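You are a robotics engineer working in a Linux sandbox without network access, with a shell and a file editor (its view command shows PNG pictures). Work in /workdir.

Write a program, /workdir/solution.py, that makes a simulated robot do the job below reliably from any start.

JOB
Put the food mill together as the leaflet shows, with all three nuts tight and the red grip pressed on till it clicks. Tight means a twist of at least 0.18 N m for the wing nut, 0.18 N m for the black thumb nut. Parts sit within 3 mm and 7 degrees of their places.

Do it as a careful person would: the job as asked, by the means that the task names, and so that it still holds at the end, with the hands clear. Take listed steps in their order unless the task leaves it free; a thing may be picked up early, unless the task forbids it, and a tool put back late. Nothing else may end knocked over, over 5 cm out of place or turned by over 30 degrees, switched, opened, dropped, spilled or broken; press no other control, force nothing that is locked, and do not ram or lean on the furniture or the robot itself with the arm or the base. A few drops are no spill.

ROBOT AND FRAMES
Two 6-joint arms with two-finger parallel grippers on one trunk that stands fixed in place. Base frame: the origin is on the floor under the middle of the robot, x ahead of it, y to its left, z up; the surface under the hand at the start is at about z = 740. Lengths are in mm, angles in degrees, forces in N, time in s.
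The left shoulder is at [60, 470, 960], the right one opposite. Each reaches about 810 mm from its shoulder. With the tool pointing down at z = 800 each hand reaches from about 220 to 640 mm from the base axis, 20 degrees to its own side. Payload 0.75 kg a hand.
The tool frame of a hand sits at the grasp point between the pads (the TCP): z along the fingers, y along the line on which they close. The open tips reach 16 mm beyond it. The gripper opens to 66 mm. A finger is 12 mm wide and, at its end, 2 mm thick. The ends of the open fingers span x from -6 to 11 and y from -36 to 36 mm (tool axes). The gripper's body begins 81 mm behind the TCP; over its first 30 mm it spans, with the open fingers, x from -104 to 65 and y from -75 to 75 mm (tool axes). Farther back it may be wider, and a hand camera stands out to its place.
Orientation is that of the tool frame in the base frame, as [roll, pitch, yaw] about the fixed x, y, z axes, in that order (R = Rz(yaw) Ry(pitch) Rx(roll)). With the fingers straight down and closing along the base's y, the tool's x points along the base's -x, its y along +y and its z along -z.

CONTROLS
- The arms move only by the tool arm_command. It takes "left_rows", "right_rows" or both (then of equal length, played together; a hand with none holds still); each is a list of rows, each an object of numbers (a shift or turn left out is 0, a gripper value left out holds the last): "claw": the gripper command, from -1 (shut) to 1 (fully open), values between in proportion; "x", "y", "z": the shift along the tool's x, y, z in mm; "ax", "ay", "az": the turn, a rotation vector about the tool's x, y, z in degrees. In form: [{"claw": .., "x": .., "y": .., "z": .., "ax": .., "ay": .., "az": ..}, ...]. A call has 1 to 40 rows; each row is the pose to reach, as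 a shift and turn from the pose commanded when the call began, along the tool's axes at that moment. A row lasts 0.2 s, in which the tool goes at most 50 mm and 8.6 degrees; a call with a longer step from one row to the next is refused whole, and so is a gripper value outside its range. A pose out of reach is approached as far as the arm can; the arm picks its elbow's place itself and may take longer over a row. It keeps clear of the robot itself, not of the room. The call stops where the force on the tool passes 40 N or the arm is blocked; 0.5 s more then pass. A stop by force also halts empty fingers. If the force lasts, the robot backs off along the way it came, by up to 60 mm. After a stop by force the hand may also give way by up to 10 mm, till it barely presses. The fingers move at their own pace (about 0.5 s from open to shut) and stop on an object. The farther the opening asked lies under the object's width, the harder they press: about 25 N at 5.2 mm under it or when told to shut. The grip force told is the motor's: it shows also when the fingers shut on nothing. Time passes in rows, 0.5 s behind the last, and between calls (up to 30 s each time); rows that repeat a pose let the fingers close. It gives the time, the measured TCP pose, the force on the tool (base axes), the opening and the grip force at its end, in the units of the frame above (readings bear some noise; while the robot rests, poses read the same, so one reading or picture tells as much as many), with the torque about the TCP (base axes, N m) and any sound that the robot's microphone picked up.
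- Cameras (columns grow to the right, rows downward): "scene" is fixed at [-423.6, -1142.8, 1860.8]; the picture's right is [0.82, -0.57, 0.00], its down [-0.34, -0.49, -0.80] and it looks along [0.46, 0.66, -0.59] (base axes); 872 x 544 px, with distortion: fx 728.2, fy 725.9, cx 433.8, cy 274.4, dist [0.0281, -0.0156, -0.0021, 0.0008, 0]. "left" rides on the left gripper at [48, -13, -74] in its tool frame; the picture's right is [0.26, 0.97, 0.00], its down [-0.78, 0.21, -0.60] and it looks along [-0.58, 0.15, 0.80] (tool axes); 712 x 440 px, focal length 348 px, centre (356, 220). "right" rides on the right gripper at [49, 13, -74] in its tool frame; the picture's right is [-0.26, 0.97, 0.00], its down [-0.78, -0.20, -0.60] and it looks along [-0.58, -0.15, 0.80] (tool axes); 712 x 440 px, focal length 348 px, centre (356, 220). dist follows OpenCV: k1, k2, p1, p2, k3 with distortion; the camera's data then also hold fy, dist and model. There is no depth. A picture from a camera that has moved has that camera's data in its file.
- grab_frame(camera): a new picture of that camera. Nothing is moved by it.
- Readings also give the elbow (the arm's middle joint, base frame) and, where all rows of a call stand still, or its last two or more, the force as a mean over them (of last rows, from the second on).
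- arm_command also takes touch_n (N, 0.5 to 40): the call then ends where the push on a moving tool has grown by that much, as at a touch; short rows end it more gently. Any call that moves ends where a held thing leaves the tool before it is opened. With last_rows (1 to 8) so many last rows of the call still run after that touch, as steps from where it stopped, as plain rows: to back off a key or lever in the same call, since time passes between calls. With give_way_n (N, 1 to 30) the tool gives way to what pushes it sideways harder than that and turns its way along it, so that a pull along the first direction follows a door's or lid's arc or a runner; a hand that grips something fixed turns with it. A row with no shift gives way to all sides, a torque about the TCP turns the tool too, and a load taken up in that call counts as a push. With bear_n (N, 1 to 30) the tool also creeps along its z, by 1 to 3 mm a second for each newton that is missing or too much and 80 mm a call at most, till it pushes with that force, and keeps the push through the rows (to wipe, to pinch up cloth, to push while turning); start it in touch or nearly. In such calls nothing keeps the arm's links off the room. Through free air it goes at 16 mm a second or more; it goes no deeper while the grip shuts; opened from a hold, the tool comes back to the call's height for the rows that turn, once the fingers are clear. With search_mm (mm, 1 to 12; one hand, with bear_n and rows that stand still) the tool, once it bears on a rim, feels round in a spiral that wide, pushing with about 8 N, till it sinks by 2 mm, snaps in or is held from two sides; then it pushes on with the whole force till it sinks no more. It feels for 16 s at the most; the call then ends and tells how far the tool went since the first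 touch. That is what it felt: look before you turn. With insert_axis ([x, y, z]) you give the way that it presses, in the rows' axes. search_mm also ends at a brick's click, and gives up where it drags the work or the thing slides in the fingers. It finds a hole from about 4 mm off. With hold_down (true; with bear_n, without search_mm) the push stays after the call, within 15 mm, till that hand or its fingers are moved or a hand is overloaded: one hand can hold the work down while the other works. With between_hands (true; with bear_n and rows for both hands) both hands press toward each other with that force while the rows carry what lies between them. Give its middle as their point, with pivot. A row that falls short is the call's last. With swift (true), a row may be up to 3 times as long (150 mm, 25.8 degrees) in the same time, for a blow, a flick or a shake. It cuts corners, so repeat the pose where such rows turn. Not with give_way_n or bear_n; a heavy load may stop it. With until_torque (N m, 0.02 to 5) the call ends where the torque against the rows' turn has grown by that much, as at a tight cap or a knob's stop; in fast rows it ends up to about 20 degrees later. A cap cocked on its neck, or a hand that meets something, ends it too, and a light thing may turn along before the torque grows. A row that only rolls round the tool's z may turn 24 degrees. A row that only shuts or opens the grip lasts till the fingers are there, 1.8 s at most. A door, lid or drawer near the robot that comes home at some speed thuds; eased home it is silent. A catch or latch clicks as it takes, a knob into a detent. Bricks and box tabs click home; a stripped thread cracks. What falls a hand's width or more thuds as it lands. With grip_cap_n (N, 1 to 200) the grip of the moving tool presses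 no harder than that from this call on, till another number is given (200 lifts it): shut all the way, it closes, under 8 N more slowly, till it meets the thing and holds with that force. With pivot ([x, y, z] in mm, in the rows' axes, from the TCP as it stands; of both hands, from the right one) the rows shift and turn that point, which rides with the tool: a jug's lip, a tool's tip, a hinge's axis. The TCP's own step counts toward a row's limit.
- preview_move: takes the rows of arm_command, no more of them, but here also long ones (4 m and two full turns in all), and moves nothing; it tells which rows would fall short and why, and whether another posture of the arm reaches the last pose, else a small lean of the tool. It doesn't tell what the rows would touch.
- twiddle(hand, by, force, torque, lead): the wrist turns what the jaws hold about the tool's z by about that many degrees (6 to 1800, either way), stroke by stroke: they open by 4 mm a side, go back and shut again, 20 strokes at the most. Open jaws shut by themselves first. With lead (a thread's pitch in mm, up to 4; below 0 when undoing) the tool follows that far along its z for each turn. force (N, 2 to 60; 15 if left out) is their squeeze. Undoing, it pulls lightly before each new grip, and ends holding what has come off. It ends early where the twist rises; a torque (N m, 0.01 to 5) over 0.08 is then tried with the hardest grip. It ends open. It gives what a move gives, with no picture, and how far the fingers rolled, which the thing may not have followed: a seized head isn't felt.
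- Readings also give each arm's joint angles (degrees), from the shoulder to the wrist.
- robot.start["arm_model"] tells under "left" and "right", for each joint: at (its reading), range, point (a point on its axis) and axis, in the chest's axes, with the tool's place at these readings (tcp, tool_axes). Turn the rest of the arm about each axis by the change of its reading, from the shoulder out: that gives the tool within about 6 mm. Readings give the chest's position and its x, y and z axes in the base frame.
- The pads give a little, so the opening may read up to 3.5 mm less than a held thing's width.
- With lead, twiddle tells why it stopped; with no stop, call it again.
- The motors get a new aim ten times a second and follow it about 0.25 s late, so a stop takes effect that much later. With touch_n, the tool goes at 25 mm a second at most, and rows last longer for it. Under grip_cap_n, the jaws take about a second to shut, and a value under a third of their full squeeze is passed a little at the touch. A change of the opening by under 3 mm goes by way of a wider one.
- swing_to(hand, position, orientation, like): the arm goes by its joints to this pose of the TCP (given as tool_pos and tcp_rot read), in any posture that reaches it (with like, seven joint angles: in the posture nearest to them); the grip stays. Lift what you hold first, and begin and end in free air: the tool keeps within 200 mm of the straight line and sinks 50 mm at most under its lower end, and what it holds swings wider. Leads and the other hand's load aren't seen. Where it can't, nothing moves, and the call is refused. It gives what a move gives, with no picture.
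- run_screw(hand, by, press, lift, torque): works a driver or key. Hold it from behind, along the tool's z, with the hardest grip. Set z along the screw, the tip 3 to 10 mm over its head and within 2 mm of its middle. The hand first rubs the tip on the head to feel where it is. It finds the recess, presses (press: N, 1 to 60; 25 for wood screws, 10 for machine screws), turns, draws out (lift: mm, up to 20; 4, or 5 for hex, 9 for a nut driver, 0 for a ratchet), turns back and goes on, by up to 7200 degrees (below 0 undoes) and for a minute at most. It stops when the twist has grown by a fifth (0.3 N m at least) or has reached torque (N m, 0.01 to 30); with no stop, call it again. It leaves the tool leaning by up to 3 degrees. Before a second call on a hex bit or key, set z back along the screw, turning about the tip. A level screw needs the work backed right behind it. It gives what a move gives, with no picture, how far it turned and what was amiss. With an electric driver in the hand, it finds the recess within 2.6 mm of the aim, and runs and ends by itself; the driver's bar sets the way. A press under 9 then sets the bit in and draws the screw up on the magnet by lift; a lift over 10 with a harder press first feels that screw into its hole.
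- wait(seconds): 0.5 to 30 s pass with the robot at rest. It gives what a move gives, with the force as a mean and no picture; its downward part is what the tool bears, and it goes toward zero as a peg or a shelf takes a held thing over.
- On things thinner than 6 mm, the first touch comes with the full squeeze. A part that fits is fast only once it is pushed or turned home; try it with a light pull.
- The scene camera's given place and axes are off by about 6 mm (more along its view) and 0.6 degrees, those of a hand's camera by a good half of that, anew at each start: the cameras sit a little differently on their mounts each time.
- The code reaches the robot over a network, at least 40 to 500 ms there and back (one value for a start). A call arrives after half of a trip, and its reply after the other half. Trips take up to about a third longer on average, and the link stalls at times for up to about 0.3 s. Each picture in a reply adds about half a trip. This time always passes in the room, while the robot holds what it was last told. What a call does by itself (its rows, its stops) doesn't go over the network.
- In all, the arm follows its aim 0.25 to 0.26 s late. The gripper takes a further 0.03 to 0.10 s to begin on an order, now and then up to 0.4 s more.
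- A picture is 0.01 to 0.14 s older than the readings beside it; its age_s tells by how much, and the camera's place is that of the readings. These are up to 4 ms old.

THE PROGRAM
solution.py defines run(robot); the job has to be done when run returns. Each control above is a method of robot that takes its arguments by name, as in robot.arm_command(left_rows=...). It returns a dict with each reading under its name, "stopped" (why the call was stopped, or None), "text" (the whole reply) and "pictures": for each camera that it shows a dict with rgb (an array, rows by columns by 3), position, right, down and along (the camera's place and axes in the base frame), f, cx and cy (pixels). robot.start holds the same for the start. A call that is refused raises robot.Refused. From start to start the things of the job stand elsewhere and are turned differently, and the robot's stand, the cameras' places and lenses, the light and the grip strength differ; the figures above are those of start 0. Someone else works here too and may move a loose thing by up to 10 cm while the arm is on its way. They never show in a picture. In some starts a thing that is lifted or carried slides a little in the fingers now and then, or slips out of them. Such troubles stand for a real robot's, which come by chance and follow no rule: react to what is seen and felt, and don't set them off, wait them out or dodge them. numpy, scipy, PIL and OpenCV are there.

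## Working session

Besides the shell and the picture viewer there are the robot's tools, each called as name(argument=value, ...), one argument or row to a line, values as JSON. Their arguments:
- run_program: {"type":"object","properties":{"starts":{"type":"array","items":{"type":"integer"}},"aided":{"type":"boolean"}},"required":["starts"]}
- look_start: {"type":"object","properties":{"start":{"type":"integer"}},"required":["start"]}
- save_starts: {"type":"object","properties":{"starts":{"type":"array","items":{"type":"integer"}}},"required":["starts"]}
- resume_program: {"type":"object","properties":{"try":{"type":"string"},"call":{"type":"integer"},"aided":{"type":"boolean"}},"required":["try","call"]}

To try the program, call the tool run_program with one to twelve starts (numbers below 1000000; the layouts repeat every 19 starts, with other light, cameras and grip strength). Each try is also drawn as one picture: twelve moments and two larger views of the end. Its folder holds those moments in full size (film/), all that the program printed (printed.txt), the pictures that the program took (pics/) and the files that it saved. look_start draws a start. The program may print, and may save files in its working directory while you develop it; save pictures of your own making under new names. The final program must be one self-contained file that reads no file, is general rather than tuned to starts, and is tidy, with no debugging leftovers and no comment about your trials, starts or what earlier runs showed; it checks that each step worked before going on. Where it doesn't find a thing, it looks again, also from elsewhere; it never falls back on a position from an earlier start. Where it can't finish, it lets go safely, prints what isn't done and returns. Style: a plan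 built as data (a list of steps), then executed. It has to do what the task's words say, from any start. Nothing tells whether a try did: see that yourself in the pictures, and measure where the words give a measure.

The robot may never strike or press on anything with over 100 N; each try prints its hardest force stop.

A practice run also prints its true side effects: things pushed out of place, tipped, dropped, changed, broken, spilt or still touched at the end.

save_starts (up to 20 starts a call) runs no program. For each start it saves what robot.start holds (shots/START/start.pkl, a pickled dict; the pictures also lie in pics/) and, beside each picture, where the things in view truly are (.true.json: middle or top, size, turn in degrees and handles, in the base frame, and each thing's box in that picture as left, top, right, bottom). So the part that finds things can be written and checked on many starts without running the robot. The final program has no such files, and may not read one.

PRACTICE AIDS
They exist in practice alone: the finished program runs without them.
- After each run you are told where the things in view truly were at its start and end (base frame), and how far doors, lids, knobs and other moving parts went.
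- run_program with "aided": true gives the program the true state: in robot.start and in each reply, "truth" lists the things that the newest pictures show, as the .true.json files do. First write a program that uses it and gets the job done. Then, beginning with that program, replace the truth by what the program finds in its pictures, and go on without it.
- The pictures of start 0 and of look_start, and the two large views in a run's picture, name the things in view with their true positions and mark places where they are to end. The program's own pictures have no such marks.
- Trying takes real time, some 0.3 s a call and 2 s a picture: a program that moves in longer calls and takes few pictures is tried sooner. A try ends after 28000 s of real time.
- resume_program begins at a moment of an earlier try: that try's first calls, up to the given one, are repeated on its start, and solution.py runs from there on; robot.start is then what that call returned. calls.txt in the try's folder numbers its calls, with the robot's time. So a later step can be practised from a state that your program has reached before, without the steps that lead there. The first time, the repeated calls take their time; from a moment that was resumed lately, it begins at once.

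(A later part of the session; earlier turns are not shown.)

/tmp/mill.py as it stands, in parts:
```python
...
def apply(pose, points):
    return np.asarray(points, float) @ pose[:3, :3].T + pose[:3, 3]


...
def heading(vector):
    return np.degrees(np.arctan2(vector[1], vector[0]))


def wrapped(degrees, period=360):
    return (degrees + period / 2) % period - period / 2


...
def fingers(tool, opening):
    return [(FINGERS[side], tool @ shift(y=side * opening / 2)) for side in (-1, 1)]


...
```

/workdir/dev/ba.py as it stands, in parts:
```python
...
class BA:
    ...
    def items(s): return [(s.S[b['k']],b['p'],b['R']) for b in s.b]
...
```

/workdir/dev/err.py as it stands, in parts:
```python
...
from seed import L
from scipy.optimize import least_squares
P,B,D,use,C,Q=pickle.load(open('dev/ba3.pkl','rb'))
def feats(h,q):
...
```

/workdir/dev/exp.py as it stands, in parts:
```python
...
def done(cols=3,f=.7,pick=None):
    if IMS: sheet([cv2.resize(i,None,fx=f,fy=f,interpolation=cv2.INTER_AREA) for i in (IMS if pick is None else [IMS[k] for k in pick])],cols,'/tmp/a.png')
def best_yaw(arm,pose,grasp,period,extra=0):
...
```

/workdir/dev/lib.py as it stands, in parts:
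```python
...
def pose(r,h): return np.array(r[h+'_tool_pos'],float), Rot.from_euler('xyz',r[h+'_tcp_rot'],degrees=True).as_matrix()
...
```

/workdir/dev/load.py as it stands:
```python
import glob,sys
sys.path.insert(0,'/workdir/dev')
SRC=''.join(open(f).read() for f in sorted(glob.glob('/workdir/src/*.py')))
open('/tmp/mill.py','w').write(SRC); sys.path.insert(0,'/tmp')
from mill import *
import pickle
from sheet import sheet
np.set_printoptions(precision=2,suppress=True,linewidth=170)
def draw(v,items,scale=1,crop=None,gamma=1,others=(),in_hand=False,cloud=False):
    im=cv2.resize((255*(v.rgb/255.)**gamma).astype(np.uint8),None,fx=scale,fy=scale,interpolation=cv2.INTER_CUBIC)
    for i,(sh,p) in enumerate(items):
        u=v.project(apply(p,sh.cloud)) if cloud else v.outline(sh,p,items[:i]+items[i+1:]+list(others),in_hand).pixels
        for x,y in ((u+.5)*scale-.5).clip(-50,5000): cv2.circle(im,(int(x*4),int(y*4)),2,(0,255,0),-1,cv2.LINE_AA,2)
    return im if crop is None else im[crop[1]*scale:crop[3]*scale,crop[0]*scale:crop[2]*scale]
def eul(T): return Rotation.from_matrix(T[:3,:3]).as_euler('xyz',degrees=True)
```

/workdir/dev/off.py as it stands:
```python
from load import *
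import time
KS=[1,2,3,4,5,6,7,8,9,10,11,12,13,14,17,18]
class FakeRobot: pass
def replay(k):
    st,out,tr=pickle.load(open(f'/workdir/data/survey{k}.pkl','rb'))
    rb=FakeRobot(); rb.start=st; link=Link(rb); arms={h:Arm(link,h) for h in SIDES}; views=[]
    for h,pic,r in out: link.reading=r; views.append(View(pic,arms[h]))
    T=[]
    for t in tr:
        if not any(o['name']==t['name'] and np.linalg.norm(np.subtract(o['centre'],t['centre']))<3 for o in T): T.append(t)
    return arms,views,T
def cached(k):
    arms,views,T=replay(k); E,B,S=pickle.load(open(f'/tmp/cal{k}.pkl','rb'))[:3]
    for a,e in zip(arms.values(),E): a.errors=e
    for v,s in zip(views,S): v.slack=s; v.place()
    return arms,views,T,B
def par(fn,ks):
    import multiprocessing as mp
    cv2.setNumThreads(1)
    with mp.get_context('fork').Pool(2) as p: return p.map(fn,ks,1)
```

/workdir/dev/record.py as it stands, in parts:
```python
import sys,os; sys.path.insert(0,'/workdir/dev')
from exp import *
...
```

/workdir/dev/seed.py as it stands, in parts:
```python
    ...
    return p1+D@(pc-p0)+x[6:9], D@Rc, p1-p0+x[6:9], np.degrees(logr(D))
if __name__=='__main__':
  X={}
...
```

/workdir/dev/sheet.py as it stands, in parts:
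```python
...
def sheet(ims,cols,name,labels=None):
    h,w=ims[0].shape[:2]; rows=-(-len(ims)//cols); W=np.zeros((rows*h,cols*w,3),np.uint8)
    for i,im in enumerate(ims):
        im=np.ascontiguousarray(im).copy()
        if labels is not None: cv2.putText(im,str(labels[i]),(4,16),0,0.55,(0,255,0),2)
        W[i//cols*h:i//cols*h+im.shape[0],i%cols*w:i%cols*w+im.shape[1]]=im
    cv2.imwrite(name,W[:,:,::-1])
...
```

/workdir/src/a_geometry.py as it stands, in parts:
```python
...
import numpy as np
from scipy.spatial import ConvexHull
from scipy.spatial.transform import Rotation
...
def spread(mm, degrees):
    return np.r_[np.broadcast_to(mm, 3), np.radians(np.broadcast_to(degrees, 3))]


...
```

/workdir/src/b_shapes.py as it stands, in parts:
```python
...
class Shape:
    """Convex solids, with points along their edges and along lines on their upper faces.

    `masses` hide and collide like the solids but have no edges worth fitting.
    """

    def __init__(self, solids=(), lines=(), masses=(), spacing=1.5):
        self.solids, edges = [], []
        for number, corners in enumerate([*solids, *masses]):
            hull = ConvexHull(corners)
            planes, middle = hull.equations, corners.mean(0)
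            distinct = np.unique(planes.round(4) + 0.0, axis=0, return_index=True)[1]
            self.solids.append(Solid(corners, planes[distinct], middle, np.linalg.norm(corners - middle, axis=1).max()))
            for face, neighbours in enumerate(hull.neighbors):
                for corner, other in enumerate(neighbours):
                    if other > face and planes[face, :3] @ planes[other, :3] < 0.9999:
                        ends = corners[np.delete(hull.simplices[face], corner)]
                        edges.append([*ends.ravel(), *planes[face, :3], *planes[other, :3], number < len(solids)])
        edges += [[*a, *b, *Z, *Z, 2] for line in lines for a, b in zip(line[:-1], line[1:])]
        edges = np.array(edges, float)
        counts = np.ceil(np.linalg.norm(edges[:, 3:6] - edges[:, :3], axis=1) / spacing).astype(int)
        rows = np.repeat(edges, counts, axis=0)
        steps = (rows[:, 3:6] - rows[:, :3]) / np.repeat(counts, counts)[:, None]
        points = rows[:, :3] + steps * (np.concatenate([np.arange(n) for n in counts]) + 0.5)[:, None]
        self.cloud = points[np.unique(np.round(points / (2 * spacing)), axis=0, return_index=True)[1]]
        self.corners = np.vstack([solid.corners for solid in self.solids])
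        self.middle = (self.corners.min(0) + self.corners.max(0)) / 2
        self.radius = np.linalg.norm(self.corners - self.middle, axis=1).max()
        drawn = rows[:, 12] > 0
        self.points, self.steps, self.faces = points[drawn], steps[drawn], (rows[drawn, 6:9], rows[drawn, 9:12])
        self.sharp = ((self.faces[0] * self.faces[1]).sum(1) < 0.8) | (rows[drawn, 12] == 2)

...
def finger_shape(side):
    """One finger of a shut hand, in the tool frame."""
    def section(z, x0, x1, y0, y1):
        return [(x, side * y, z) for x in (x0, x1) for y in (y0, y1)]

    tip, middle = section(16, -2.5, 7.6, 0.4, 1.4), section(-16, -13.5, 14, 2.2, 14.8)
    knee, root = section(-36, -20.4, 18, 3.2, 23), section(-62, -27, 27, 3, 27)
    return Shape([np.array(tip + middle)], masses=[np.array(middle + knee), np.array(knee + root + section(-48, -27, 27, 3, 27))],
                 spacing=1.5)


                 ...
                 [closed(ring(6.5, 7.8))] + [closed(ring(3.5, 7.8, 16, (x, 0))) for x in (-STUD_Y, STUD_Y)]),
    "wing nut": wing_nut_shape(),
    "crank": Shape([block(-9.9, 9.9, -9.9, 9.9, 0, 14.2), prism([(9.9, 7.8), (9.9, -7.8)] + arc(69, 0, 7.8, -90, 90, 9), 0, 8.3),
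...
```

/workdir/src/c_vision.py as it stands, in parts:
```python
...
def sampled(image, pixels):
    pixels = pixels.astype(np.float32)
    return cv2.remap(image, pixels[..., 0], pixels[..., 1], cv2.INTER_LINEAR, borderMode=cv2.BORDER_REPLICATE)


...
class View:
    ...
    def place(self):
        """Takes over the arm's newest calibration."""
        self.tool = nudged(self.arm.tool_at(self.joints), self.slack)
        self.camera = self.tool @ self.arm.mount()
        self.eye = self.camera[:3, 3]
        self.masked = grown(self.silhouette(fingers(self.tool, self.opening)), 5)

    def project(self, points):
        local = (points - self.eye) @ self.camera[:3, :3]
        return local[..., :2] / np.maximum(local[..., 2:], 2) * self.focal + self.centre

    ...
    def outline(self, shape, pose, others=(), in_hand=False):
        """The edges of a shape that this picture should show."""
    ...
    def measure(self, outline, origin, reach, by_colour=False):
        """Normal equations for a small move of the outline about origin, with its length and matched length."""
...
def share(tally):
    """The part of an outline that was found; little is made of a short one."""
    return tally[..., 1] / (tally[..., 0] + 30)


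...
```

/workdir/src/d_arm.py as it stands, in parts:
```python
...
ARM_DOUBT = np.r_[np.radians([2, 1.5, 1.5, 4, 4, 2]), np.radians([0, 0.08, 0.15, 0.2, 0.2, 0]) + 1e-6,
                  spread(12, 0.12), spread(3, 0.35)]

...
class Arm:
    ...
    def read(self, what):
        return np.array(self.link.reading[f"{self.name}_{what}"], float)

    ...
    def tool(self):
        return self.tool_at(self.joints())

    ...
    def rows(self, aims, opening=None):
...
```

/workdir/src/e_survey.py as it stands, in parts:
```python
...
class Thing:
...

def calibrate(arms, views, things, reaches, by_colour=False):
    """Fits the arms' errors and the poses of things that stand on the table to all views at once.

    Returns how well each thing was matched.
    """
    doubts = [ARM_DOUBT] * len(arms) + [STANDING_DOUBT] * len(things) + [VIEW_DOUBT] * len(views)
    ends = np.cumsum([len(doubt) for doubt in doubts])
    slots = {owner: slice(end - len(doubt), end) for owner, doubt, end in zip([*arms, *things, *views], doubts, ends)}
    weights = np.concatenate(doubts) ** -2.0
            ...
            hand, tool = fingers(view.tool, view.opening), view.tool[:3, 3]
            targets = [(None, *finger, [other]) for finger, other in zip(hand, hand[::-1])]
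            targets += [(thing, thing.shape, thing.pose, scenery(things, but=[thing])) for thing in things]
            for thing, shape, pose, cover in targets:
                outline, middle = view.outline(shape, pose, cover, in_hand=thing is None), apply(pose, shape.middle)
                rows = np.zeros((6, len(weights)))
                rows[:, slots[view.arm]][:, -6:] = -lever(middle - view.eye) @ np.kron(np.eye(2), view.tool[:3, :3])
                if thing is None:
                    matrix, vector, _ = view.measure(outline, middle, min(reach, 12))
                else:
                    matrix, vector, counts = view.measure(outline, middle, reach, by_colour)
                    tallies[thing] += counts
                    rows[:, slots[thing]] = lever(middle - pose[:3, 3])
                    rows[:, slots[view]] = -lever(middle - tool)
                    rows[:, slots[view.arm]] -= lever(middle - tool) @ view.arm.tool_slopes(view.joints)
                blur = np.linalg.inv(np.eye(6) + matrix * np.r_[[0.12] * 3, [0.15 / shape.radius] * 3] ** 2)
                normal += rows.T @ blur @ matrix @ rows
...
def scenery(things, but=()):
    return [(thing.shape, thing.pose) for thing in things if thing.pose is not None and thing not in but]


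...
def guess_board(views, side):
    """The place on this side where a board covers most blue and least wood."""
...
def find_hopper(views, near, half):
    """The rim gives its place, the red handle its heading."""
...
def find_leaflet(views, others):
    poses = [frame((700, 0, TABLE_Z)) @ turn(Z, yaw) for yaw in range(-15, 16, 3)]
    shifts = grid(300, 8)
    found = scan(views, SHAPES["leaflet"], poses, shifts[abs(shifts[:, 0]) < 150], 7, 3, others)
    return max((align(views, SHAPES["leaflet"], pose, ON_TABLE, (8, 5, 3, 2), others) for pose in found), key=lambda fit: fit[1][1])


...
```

```bash
cd /workdir/dev; cat /tmp/t.py; cat > /tmp/t.py <<'E'
import sys; sys.path.insert(0,'/workdir/dev')
from off import *
ims=[];lab=[]
for k in (9,18,14,3):
    arms,views,T=replay(k)
    for h,a in arms.items():
        vs=[v for v in views if v.arm is a]
        m=np.percentile(np.array([v.rgb for v in vs]),80,axis=0).astype(np.uint8)
        v=vs[0]; v.rgb=m
        ims.append(cv2.resize(draw(v,fingers(v.tool,v.opening),1,None,.7,in_hand=True),None,fx=.7,fy=.7,interpolation=cv2.INTER_AREA)); lab.append(f'{k} {h}')
sheet(ims,2,'/tmp/a.png',lab)
E
python /tmp/t.py
```

```text
import sys; sys.path.insert(0,'/workdir/dev')
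from off import *
ims=[]
for k,ids in ((9,(13,17,21,22)),(18,(4,17)),(14,(4,16,17))):
    arms,views,T,B=cached(k); it=list(zip([SHAPES[n] for n in('board','board','hopper','leaflet')],B))
    print(k,[round(float(share(sum(v.measure(v.outline(s,p,it[2:] if s is SHAPES['board'] else []),p[:3,3],1.2)[2] for s,p in it[:3]))),2) for v in views])
    for a in arms.values(): print('   ',np.degrees(a.errors[:12]),a.errors[12:15],np.degrees(a.errors[15:18]),a.errors[18:21],np.degrees(a.errors[21:]))
    for i in ids: ims.append(cv2.resize(draw(views[i],it+fingers(views[i].tool,views[i].opening),in_hand=True),None,fx=.85,fy=.85,interpolation=cv2.INTER_AREA))
sheet(ims,3,'/tmp/a.png')
```

View /tmp/a.png

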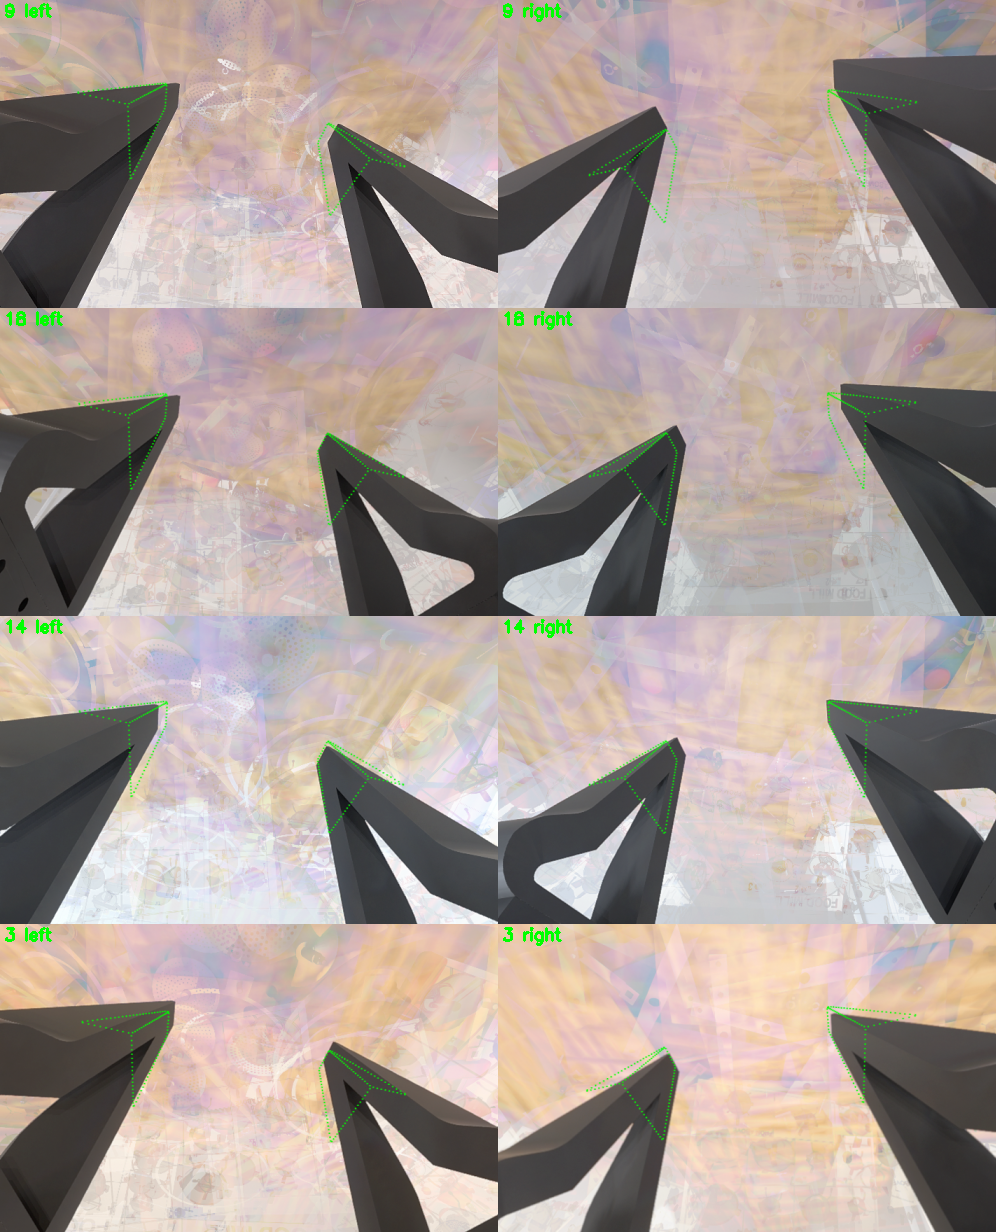

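```bash
cd /workdir; python - <<'E'
import re
p='src/b_shapes.py'; s=open(p).read()
s=s.replace('''    `masses` hide and collide like the solids but have no edges worth fitting.
    """

    def __init__(self, solids=(), lines=(), masses=(), spacing=1.5):''','''    `masses` hide and collide like the solids but have no edges worth fitting. Without `creases`
    only the contour of the solids counts.
    """

    def __init__(self, solids=(), lines=(), masses=(), spacing=1.5, creases=True):''')
s=s.replace("self.sharp = ((self.faces[0] * self.faces[1]).sum(1) < 0.8) | (rows[drawn, 12] == 2)","self.sharp = creases & ((self.faces[0] * self.faces[1]).sum(1) < 0.8) | (rows[drawn, 12] == 2)")
s=s.replace('''section(-48, -27, 27, 3, 27))],
                 spacing=1.5)''','''section(-48, -27, 27, 3, 27))],
                 creases=False)''')
open(p,'w').write(s)
p='src/e_survey.py'; s=open(p).read()
s=s.replace('''def calibrate(arms''','''def fit_mount(arm, views):
    """Shifts the camera on its mount till the fingers' contour lies round what is dark in all these views."""
    bright = np.percentile([view.rgb.max(2) for view in views], 80, axis=0).astype(np.uint8)
    dark = cv2.threshold(bright, 0, 1, cv2.THRESH_BINARY_INV | cv2.THRESH_OTSU)[1]
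    for patch in cv2.findContours(dark, cv2.RETR_EXTERNAL, cv2.CHAIN_APPROX_SIMPLE)[0]:
        cv2.fillConvexPoly(dark, cv2.convexHull(patch), 1)
    outside = cv2.distanceTransform(1 - dark, cv2.DIST_L2, 5) - cv2.distanceTransform(dark, cv2.DIST_L2, 5)
    view = views[0]
    contour = np.vstack([view.outline(*finger, in_hand=True).points for finger in fingers(view.tool, view.opening)])

    def misses(step):
        return np.r_[sampled(outside, view.project(contour - view.tool[:3, :3] @ step)[None])[0], step / 5]

    arm.errors[18:21] += least_squares(misses, np.zeros(3), lambda step: np.transpose(
        [misses(step + axis / 2) - misses(step - axis / 2) for axis in np.eye(3)]), loss="soft_l1").x
    for view in views:
        view.place()


def calibrate(arms''')
s=s.replace("min(reach, 12)","min(reach, 3)")
open(p,'w').write(s)
p='src/a_geometry.py'; s=open(p).read()
s=s.replace("from scipy.spatial import ConvexHull","from scipy.optimize import least_squares\nfrom scipy.spatial import ConvexHull")
open(p,'w').write(s)
p='src/d_arm.py'; s=open(p).read()
s=s.replace("spread(3, 0.35)]","spread(4, 0.35)]")
open(p,'w').write(s)
E
cat > /tmp/t.py <<'E'
import sys; sys.path.insert(0,'/workdir/dev')
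from off import *
def f(k):
    arms,views,T=replay(k); ims=[]
    names=[t['name'] for t in T]
    dup={n:names.count(n) for n in names if names.count(n)>(2 if n in('wing nut','blue drying board') else 1)}
    out=f'{k} {dup}'
    for h,a in arms.items():
        vs=[v for v in views if v.arm is a]
        fit_mount(a,vs)
        m=np.percentile(np.array([v.rgb for v in vs]),80,axis=0).astype(np.uint8)
        v=vs[0]; v.rgb=m; out+=f' {a.errors[18:21]}'
        ims.append(cv2.resize(draw(v,fingers(v.tool,v.opening),1,(60,60,660,340),.7,in_hand=True),None,fx=.7,fy=.7,interpolation=cv2.INTER_AREA))
    print(out); return ims
r=par(f,KS)
sheet(sum(r,[]),4,'/tmp/a.png',[k for k in KS for _ in range(2)])
E
python /tmp/t.py
```

```text
(no output)
```

View /tmp/a.png

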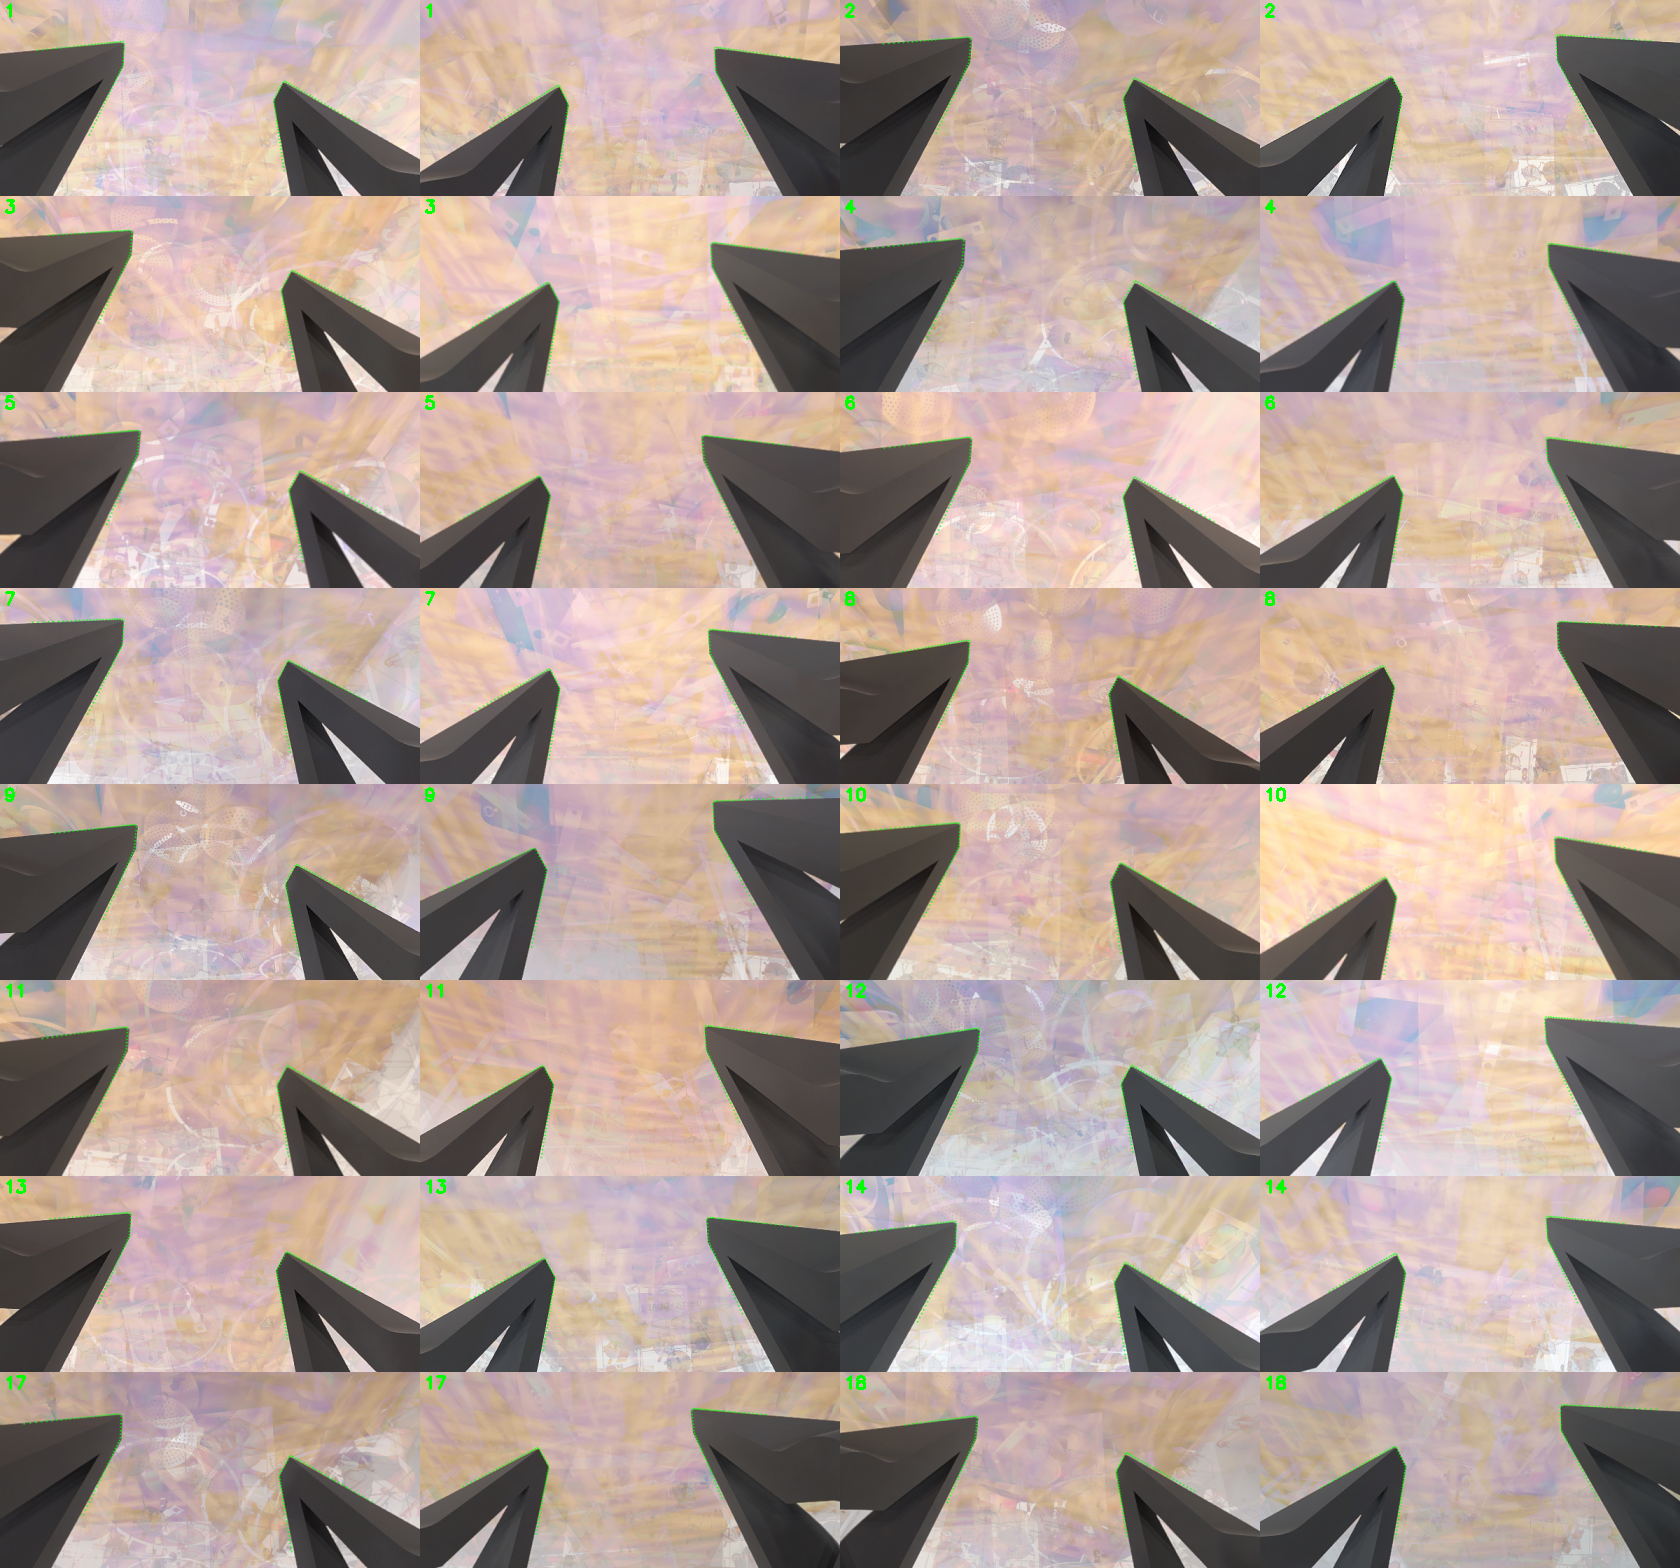

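```bash
cd /workdir; grep -n "def fit_mount" -A3 src/e_survey.py | head; cat > dev/boot.py <<'E'
from off import *
def boot(k):
    t0=time.time(); arms,views,T=replay(k); A=list(arms.values())
    boards=[]
    for a in A:
        vs=[v for v in views if v.arm is a]; fit_mount(a,vs)
        boards.append(Thing(a.name+' board','board',guess_board(vs[:4],a.side)))
    high=[v for v in views if v.tool[2,3]>975]
    calibrate(A,high,boards,(50,50,40,30,20,14,10,6),True); calibrate(A,high,boards,(5,4,3,2,1.5)); calibrate(A,views,boards,(5,3,2,1.5,1.2))
    t1=time.time()
    hp,tl=find_hopper(views,(480,50),240); hop=Thing('hopper','hopper',hp); t2=time.time()
    sc=calibrate(A,views,boards+[hop],(4,3,2,1.5,1.2,1.2))
    lf,tl=find_leaflet(high,scenery([hop])); t3=time.time()
    pickle.dump(([a.errors for a in A],[b.pose for b in boards]+[hop.pose,lf],[v.slack for v in views]),open(f'/tmp/cal{k}.pkl','wb'))
    h=[t for t in T if 'hopper' in t['name']][0]; tb=sorted([t for t in T if 'board' in t['name']],key=lambda t:-t['centre'][1])
    names=[t['name'] for t in T]
    dup={n:names.count(n) for n in names if names.count(n)>(2 if n in('wing nut','blue drying board') else 1)}
    return f"{k:2d} {np.array(list(sc.values()))} leaf {share(tl):.2f} hop {apply(hop.pose,(39,0,0))[:2]-h['centre'][:2]} {wrapped(heading(hop.pose[:3,0])-h['yaw']-90):.1f} boards {[ (b.pose[:2,3]-t['centre'][:2]).round(1).tolist()+[round(float(wrapped(heading(b.pose[:3,0])-t['yaw'],90)),1)] for b,t in zip(boards,tb)]} mount {A[0].errors[18:21]}{A[1].errors[18:21]} t {t1-t0:.0f} {t2-t1:.0f} {t3-t2:.0f} {dup}"
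if __name__=='__main__': print('\n'.join(par(boot,KS)))
E
cd dev; timeout 570 python boot.py
```

```text
19:def fit_mount(arm, views):
20-    """Shifts the camera on its mount till the fingers' contour lies round what is dark in all these views."""
21-    bright = np.percentile([view.rgb.max(2) for view in views], 80, axis=0).astype(np.uint8)
22-    dark = cv2.threshold(bright, 0, 1, cv2.THRESH_BINARY_INV | cv2.THRESH_OTSU)[1]
 1 [0.83 0.88 0.76] leaf 0.70 hop [-1.4   0.91] -0.2 boards [[-2.6, 0.8, 0.2], [-1.1, -0.3, 0.0]] mount [-0.14  0.64 -0.45][ 3.72 -2.52 -2.54] t 5 13 13 {}
 2 [0.73 0.91 0.67] leaf 0.71 hop [-1.35  1.71] -0.5 boards [[-2.3, 1.9, -0.0], [0.0, 1.9, -0.3]] mount [-4.26 -1.45  1.08][-2.04 -3.6  -0.48] t 5 11 13 {}
 3 [0.8  0.77 0.7 ] leaf 0.59 hop [-0.46  0.68] -0.2 boards [[1.0, 1.3, -0.7], [-1.4, 0.1, -0.2]] mount [-4.04 -1.01 -1.65][ 1.57 -0.84  2.76] t 4 11 12 {}
 4 [0.81 0.74 0.66] leaf 0.68 hop [0.2  2.17] -0.0 boards [[-0.9, 2.3, 0.1], [1.2, 1.2, -0.0]] mount [-2.71 -1.18  6.36][ 3.47 -1.3  -2.3 ] t 3 11 10 {}
 5 [0.81 0.79 0.63] leaf 0.56 hop [-3.44 -5.27] -0.4 boards [[-1.7, -4.6, -0.4], [-5.5, -5.6, -0.6]] mount [-3.09 -3.05  0.75][-0.57  2.53  2.41] t 4 11 18 {}
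 6 [0.81 0.78 0.73] leaf 0.63 hop [-3.67  4.62] 0.9 boards [[-5.3, 5.7, 0.8], [-2.0, 4.3, 0.3]] mount [-0.27 -2.33  3.05][ 2.56 -0.85 -3.44] t 3 11 17 {}
 7 [0.76 0.78 0.77] leaf 0.66 hop [1.31 3.64] 0.1 boards [[0.2, 4.0, -0.1], [1.2, 3.4, 0.3]] mount [-4.06  0.44  0.41][-0.62 -1.17 -0.24] t 5 15 12 {}
 8 [0.85 0.84 0.76] leaf 0.69 hop [ 3.09 -3.48] -0.3 boards [[4.6, -3.4, 0.0], [1.9, -3.7, -0.3]] mount [ 5.8   0.07 -5.68][-4.09 -2.77  5.05] t 5 15 14 {}
 9 [0.82 0.81 0.77] leaf 0.62 hop [ 1.48 -3.93] -0.8 boards [[3.3, -3.6, -0.7], [0.5, -4.0, 0.0]] mount [-0.78 -4.3  -0.63][-11.61  -1.03   3.28] t 4 9 11 {}
10 [0.81 0.79 0.56] leaf 0.65 hop [  3.17 -11.01] -1.9 boards [[6.5, -10.0, -1.1], [-0.3, -10.6, -0.8]] mount [0.48 2.75 0.55][0.34 0.07 7.67] t 3 9 12 {}
11 [0.83 0.75 0.73] leaf 0.58 hop [1.26 3.99] 0.9 boards [[-0.5, 3.8, 0.5], [3.4, 3.1, 0.4]] mount [1.7  0.74 0.59][-0.21  1.17  2.27] t 3 11 12 {}
12 [0.8  0.77 0.65] leaf 0.71 hop [0.84 1.12] 0.7 boards [[1.8, 0.1, -0.5], [-0.7, -0.9, -0.3]] mount [ 1.94 -3.64 -2.98][-2.9   1.19  1.54] t 4 10 11 {}
13 [0.83 0.94 0.77] leaf 0.60 hop [3.89 3.64] -0.0 boards [[2.2, 3.5, -0.1], [4.5, 3.1, 0.2]] mount [-0.94  1.35 -4.39][0.39 0.26 0.49] t 4 10 14 {}
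14 [0.73 0.79 0.6 ] leaf 0.60 hop [2.45 1.45] 2.3 boards [[1.8, -0.5, -0.3], [2.8, -0.7, -0.0]] mount [-1.02  1.92  5.65][ 1.3 -0.4 -6.9] t 5 11 12 {}
17 [0.85 0.83 0.71] leaf 0.54 hop [7.97 0.73] 0.2 boards [[8.4, 1.0, -0.2], [8.7, 0.0, -0.3]] mount [-3.45  1.45  4.96][-0.75  5.3  -5.23] t 4 10 12 {}
18 [0.79 0.86 0.71] leaf 0.55 hop [1.95 0.56] 0.0 boards [[0.5, 1.4, 0.2], [2.0, 0.2, 0.4]] mount [ 2.04 -3.51 -6.57][-2.39 -4.59  0.17] t 4 11 11 {}
```

```bash
cd /workdir/dev; cat > /tmp/t.py <<'E'
import sys; sys.path.insert(0,'/workdir/dev')
from off import *
ims=[]
for k in (14,10):
    arms,views,T,B=cached(k); H=SHAPES['hopper']
    sc=[v.measure(v.outline(H,B[2]),B[2][:3,3],1.2)[2] for v in views]
    print(k,[(i,int(s[0]),round(float(s[1]/(s[0]+1)),2)) for i,s in enumerate(sc) if s[0]>300])
    order=np.argsort([-s[0] for s in sc])
    for i in order[:2]: ims.append(draw(views[i],[(H,B[2])]))
sheet(ims,2,'/tmp/a.png')
E
python /tmp/t.py
```

```text
14 [(0, 369, 0.73), (1, 955, 0.67), (3, 1535, 0.56), (4, 2303, 0.65), (5, 1557, 0.59), (6, 2152, 0.59), (7, 1592, 0.54), (10, 2811, 0.74), (11, 685, 0.56), (15, 718, 0.53), (16, 1537, 0.61), (17, 1175, 0.59), (18, 786, 0.59), (19, 313, 0.52), (22, 1814, 0.5)]
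10 [(1, 410, 0.66), (3, 1253, 0.56), (4, 1944, 0.64), (5, 2029, 0.61), (6, 822, 0.54), (7, 1284, 0.6), (10, 1264, 0.58), (15, 819, 0.46), (16, 1907, 0.55), (17, 2166, 0.6), (18, 649, 0.52), (19, 657, 0.68), (22, 1404, 0.46)]
```

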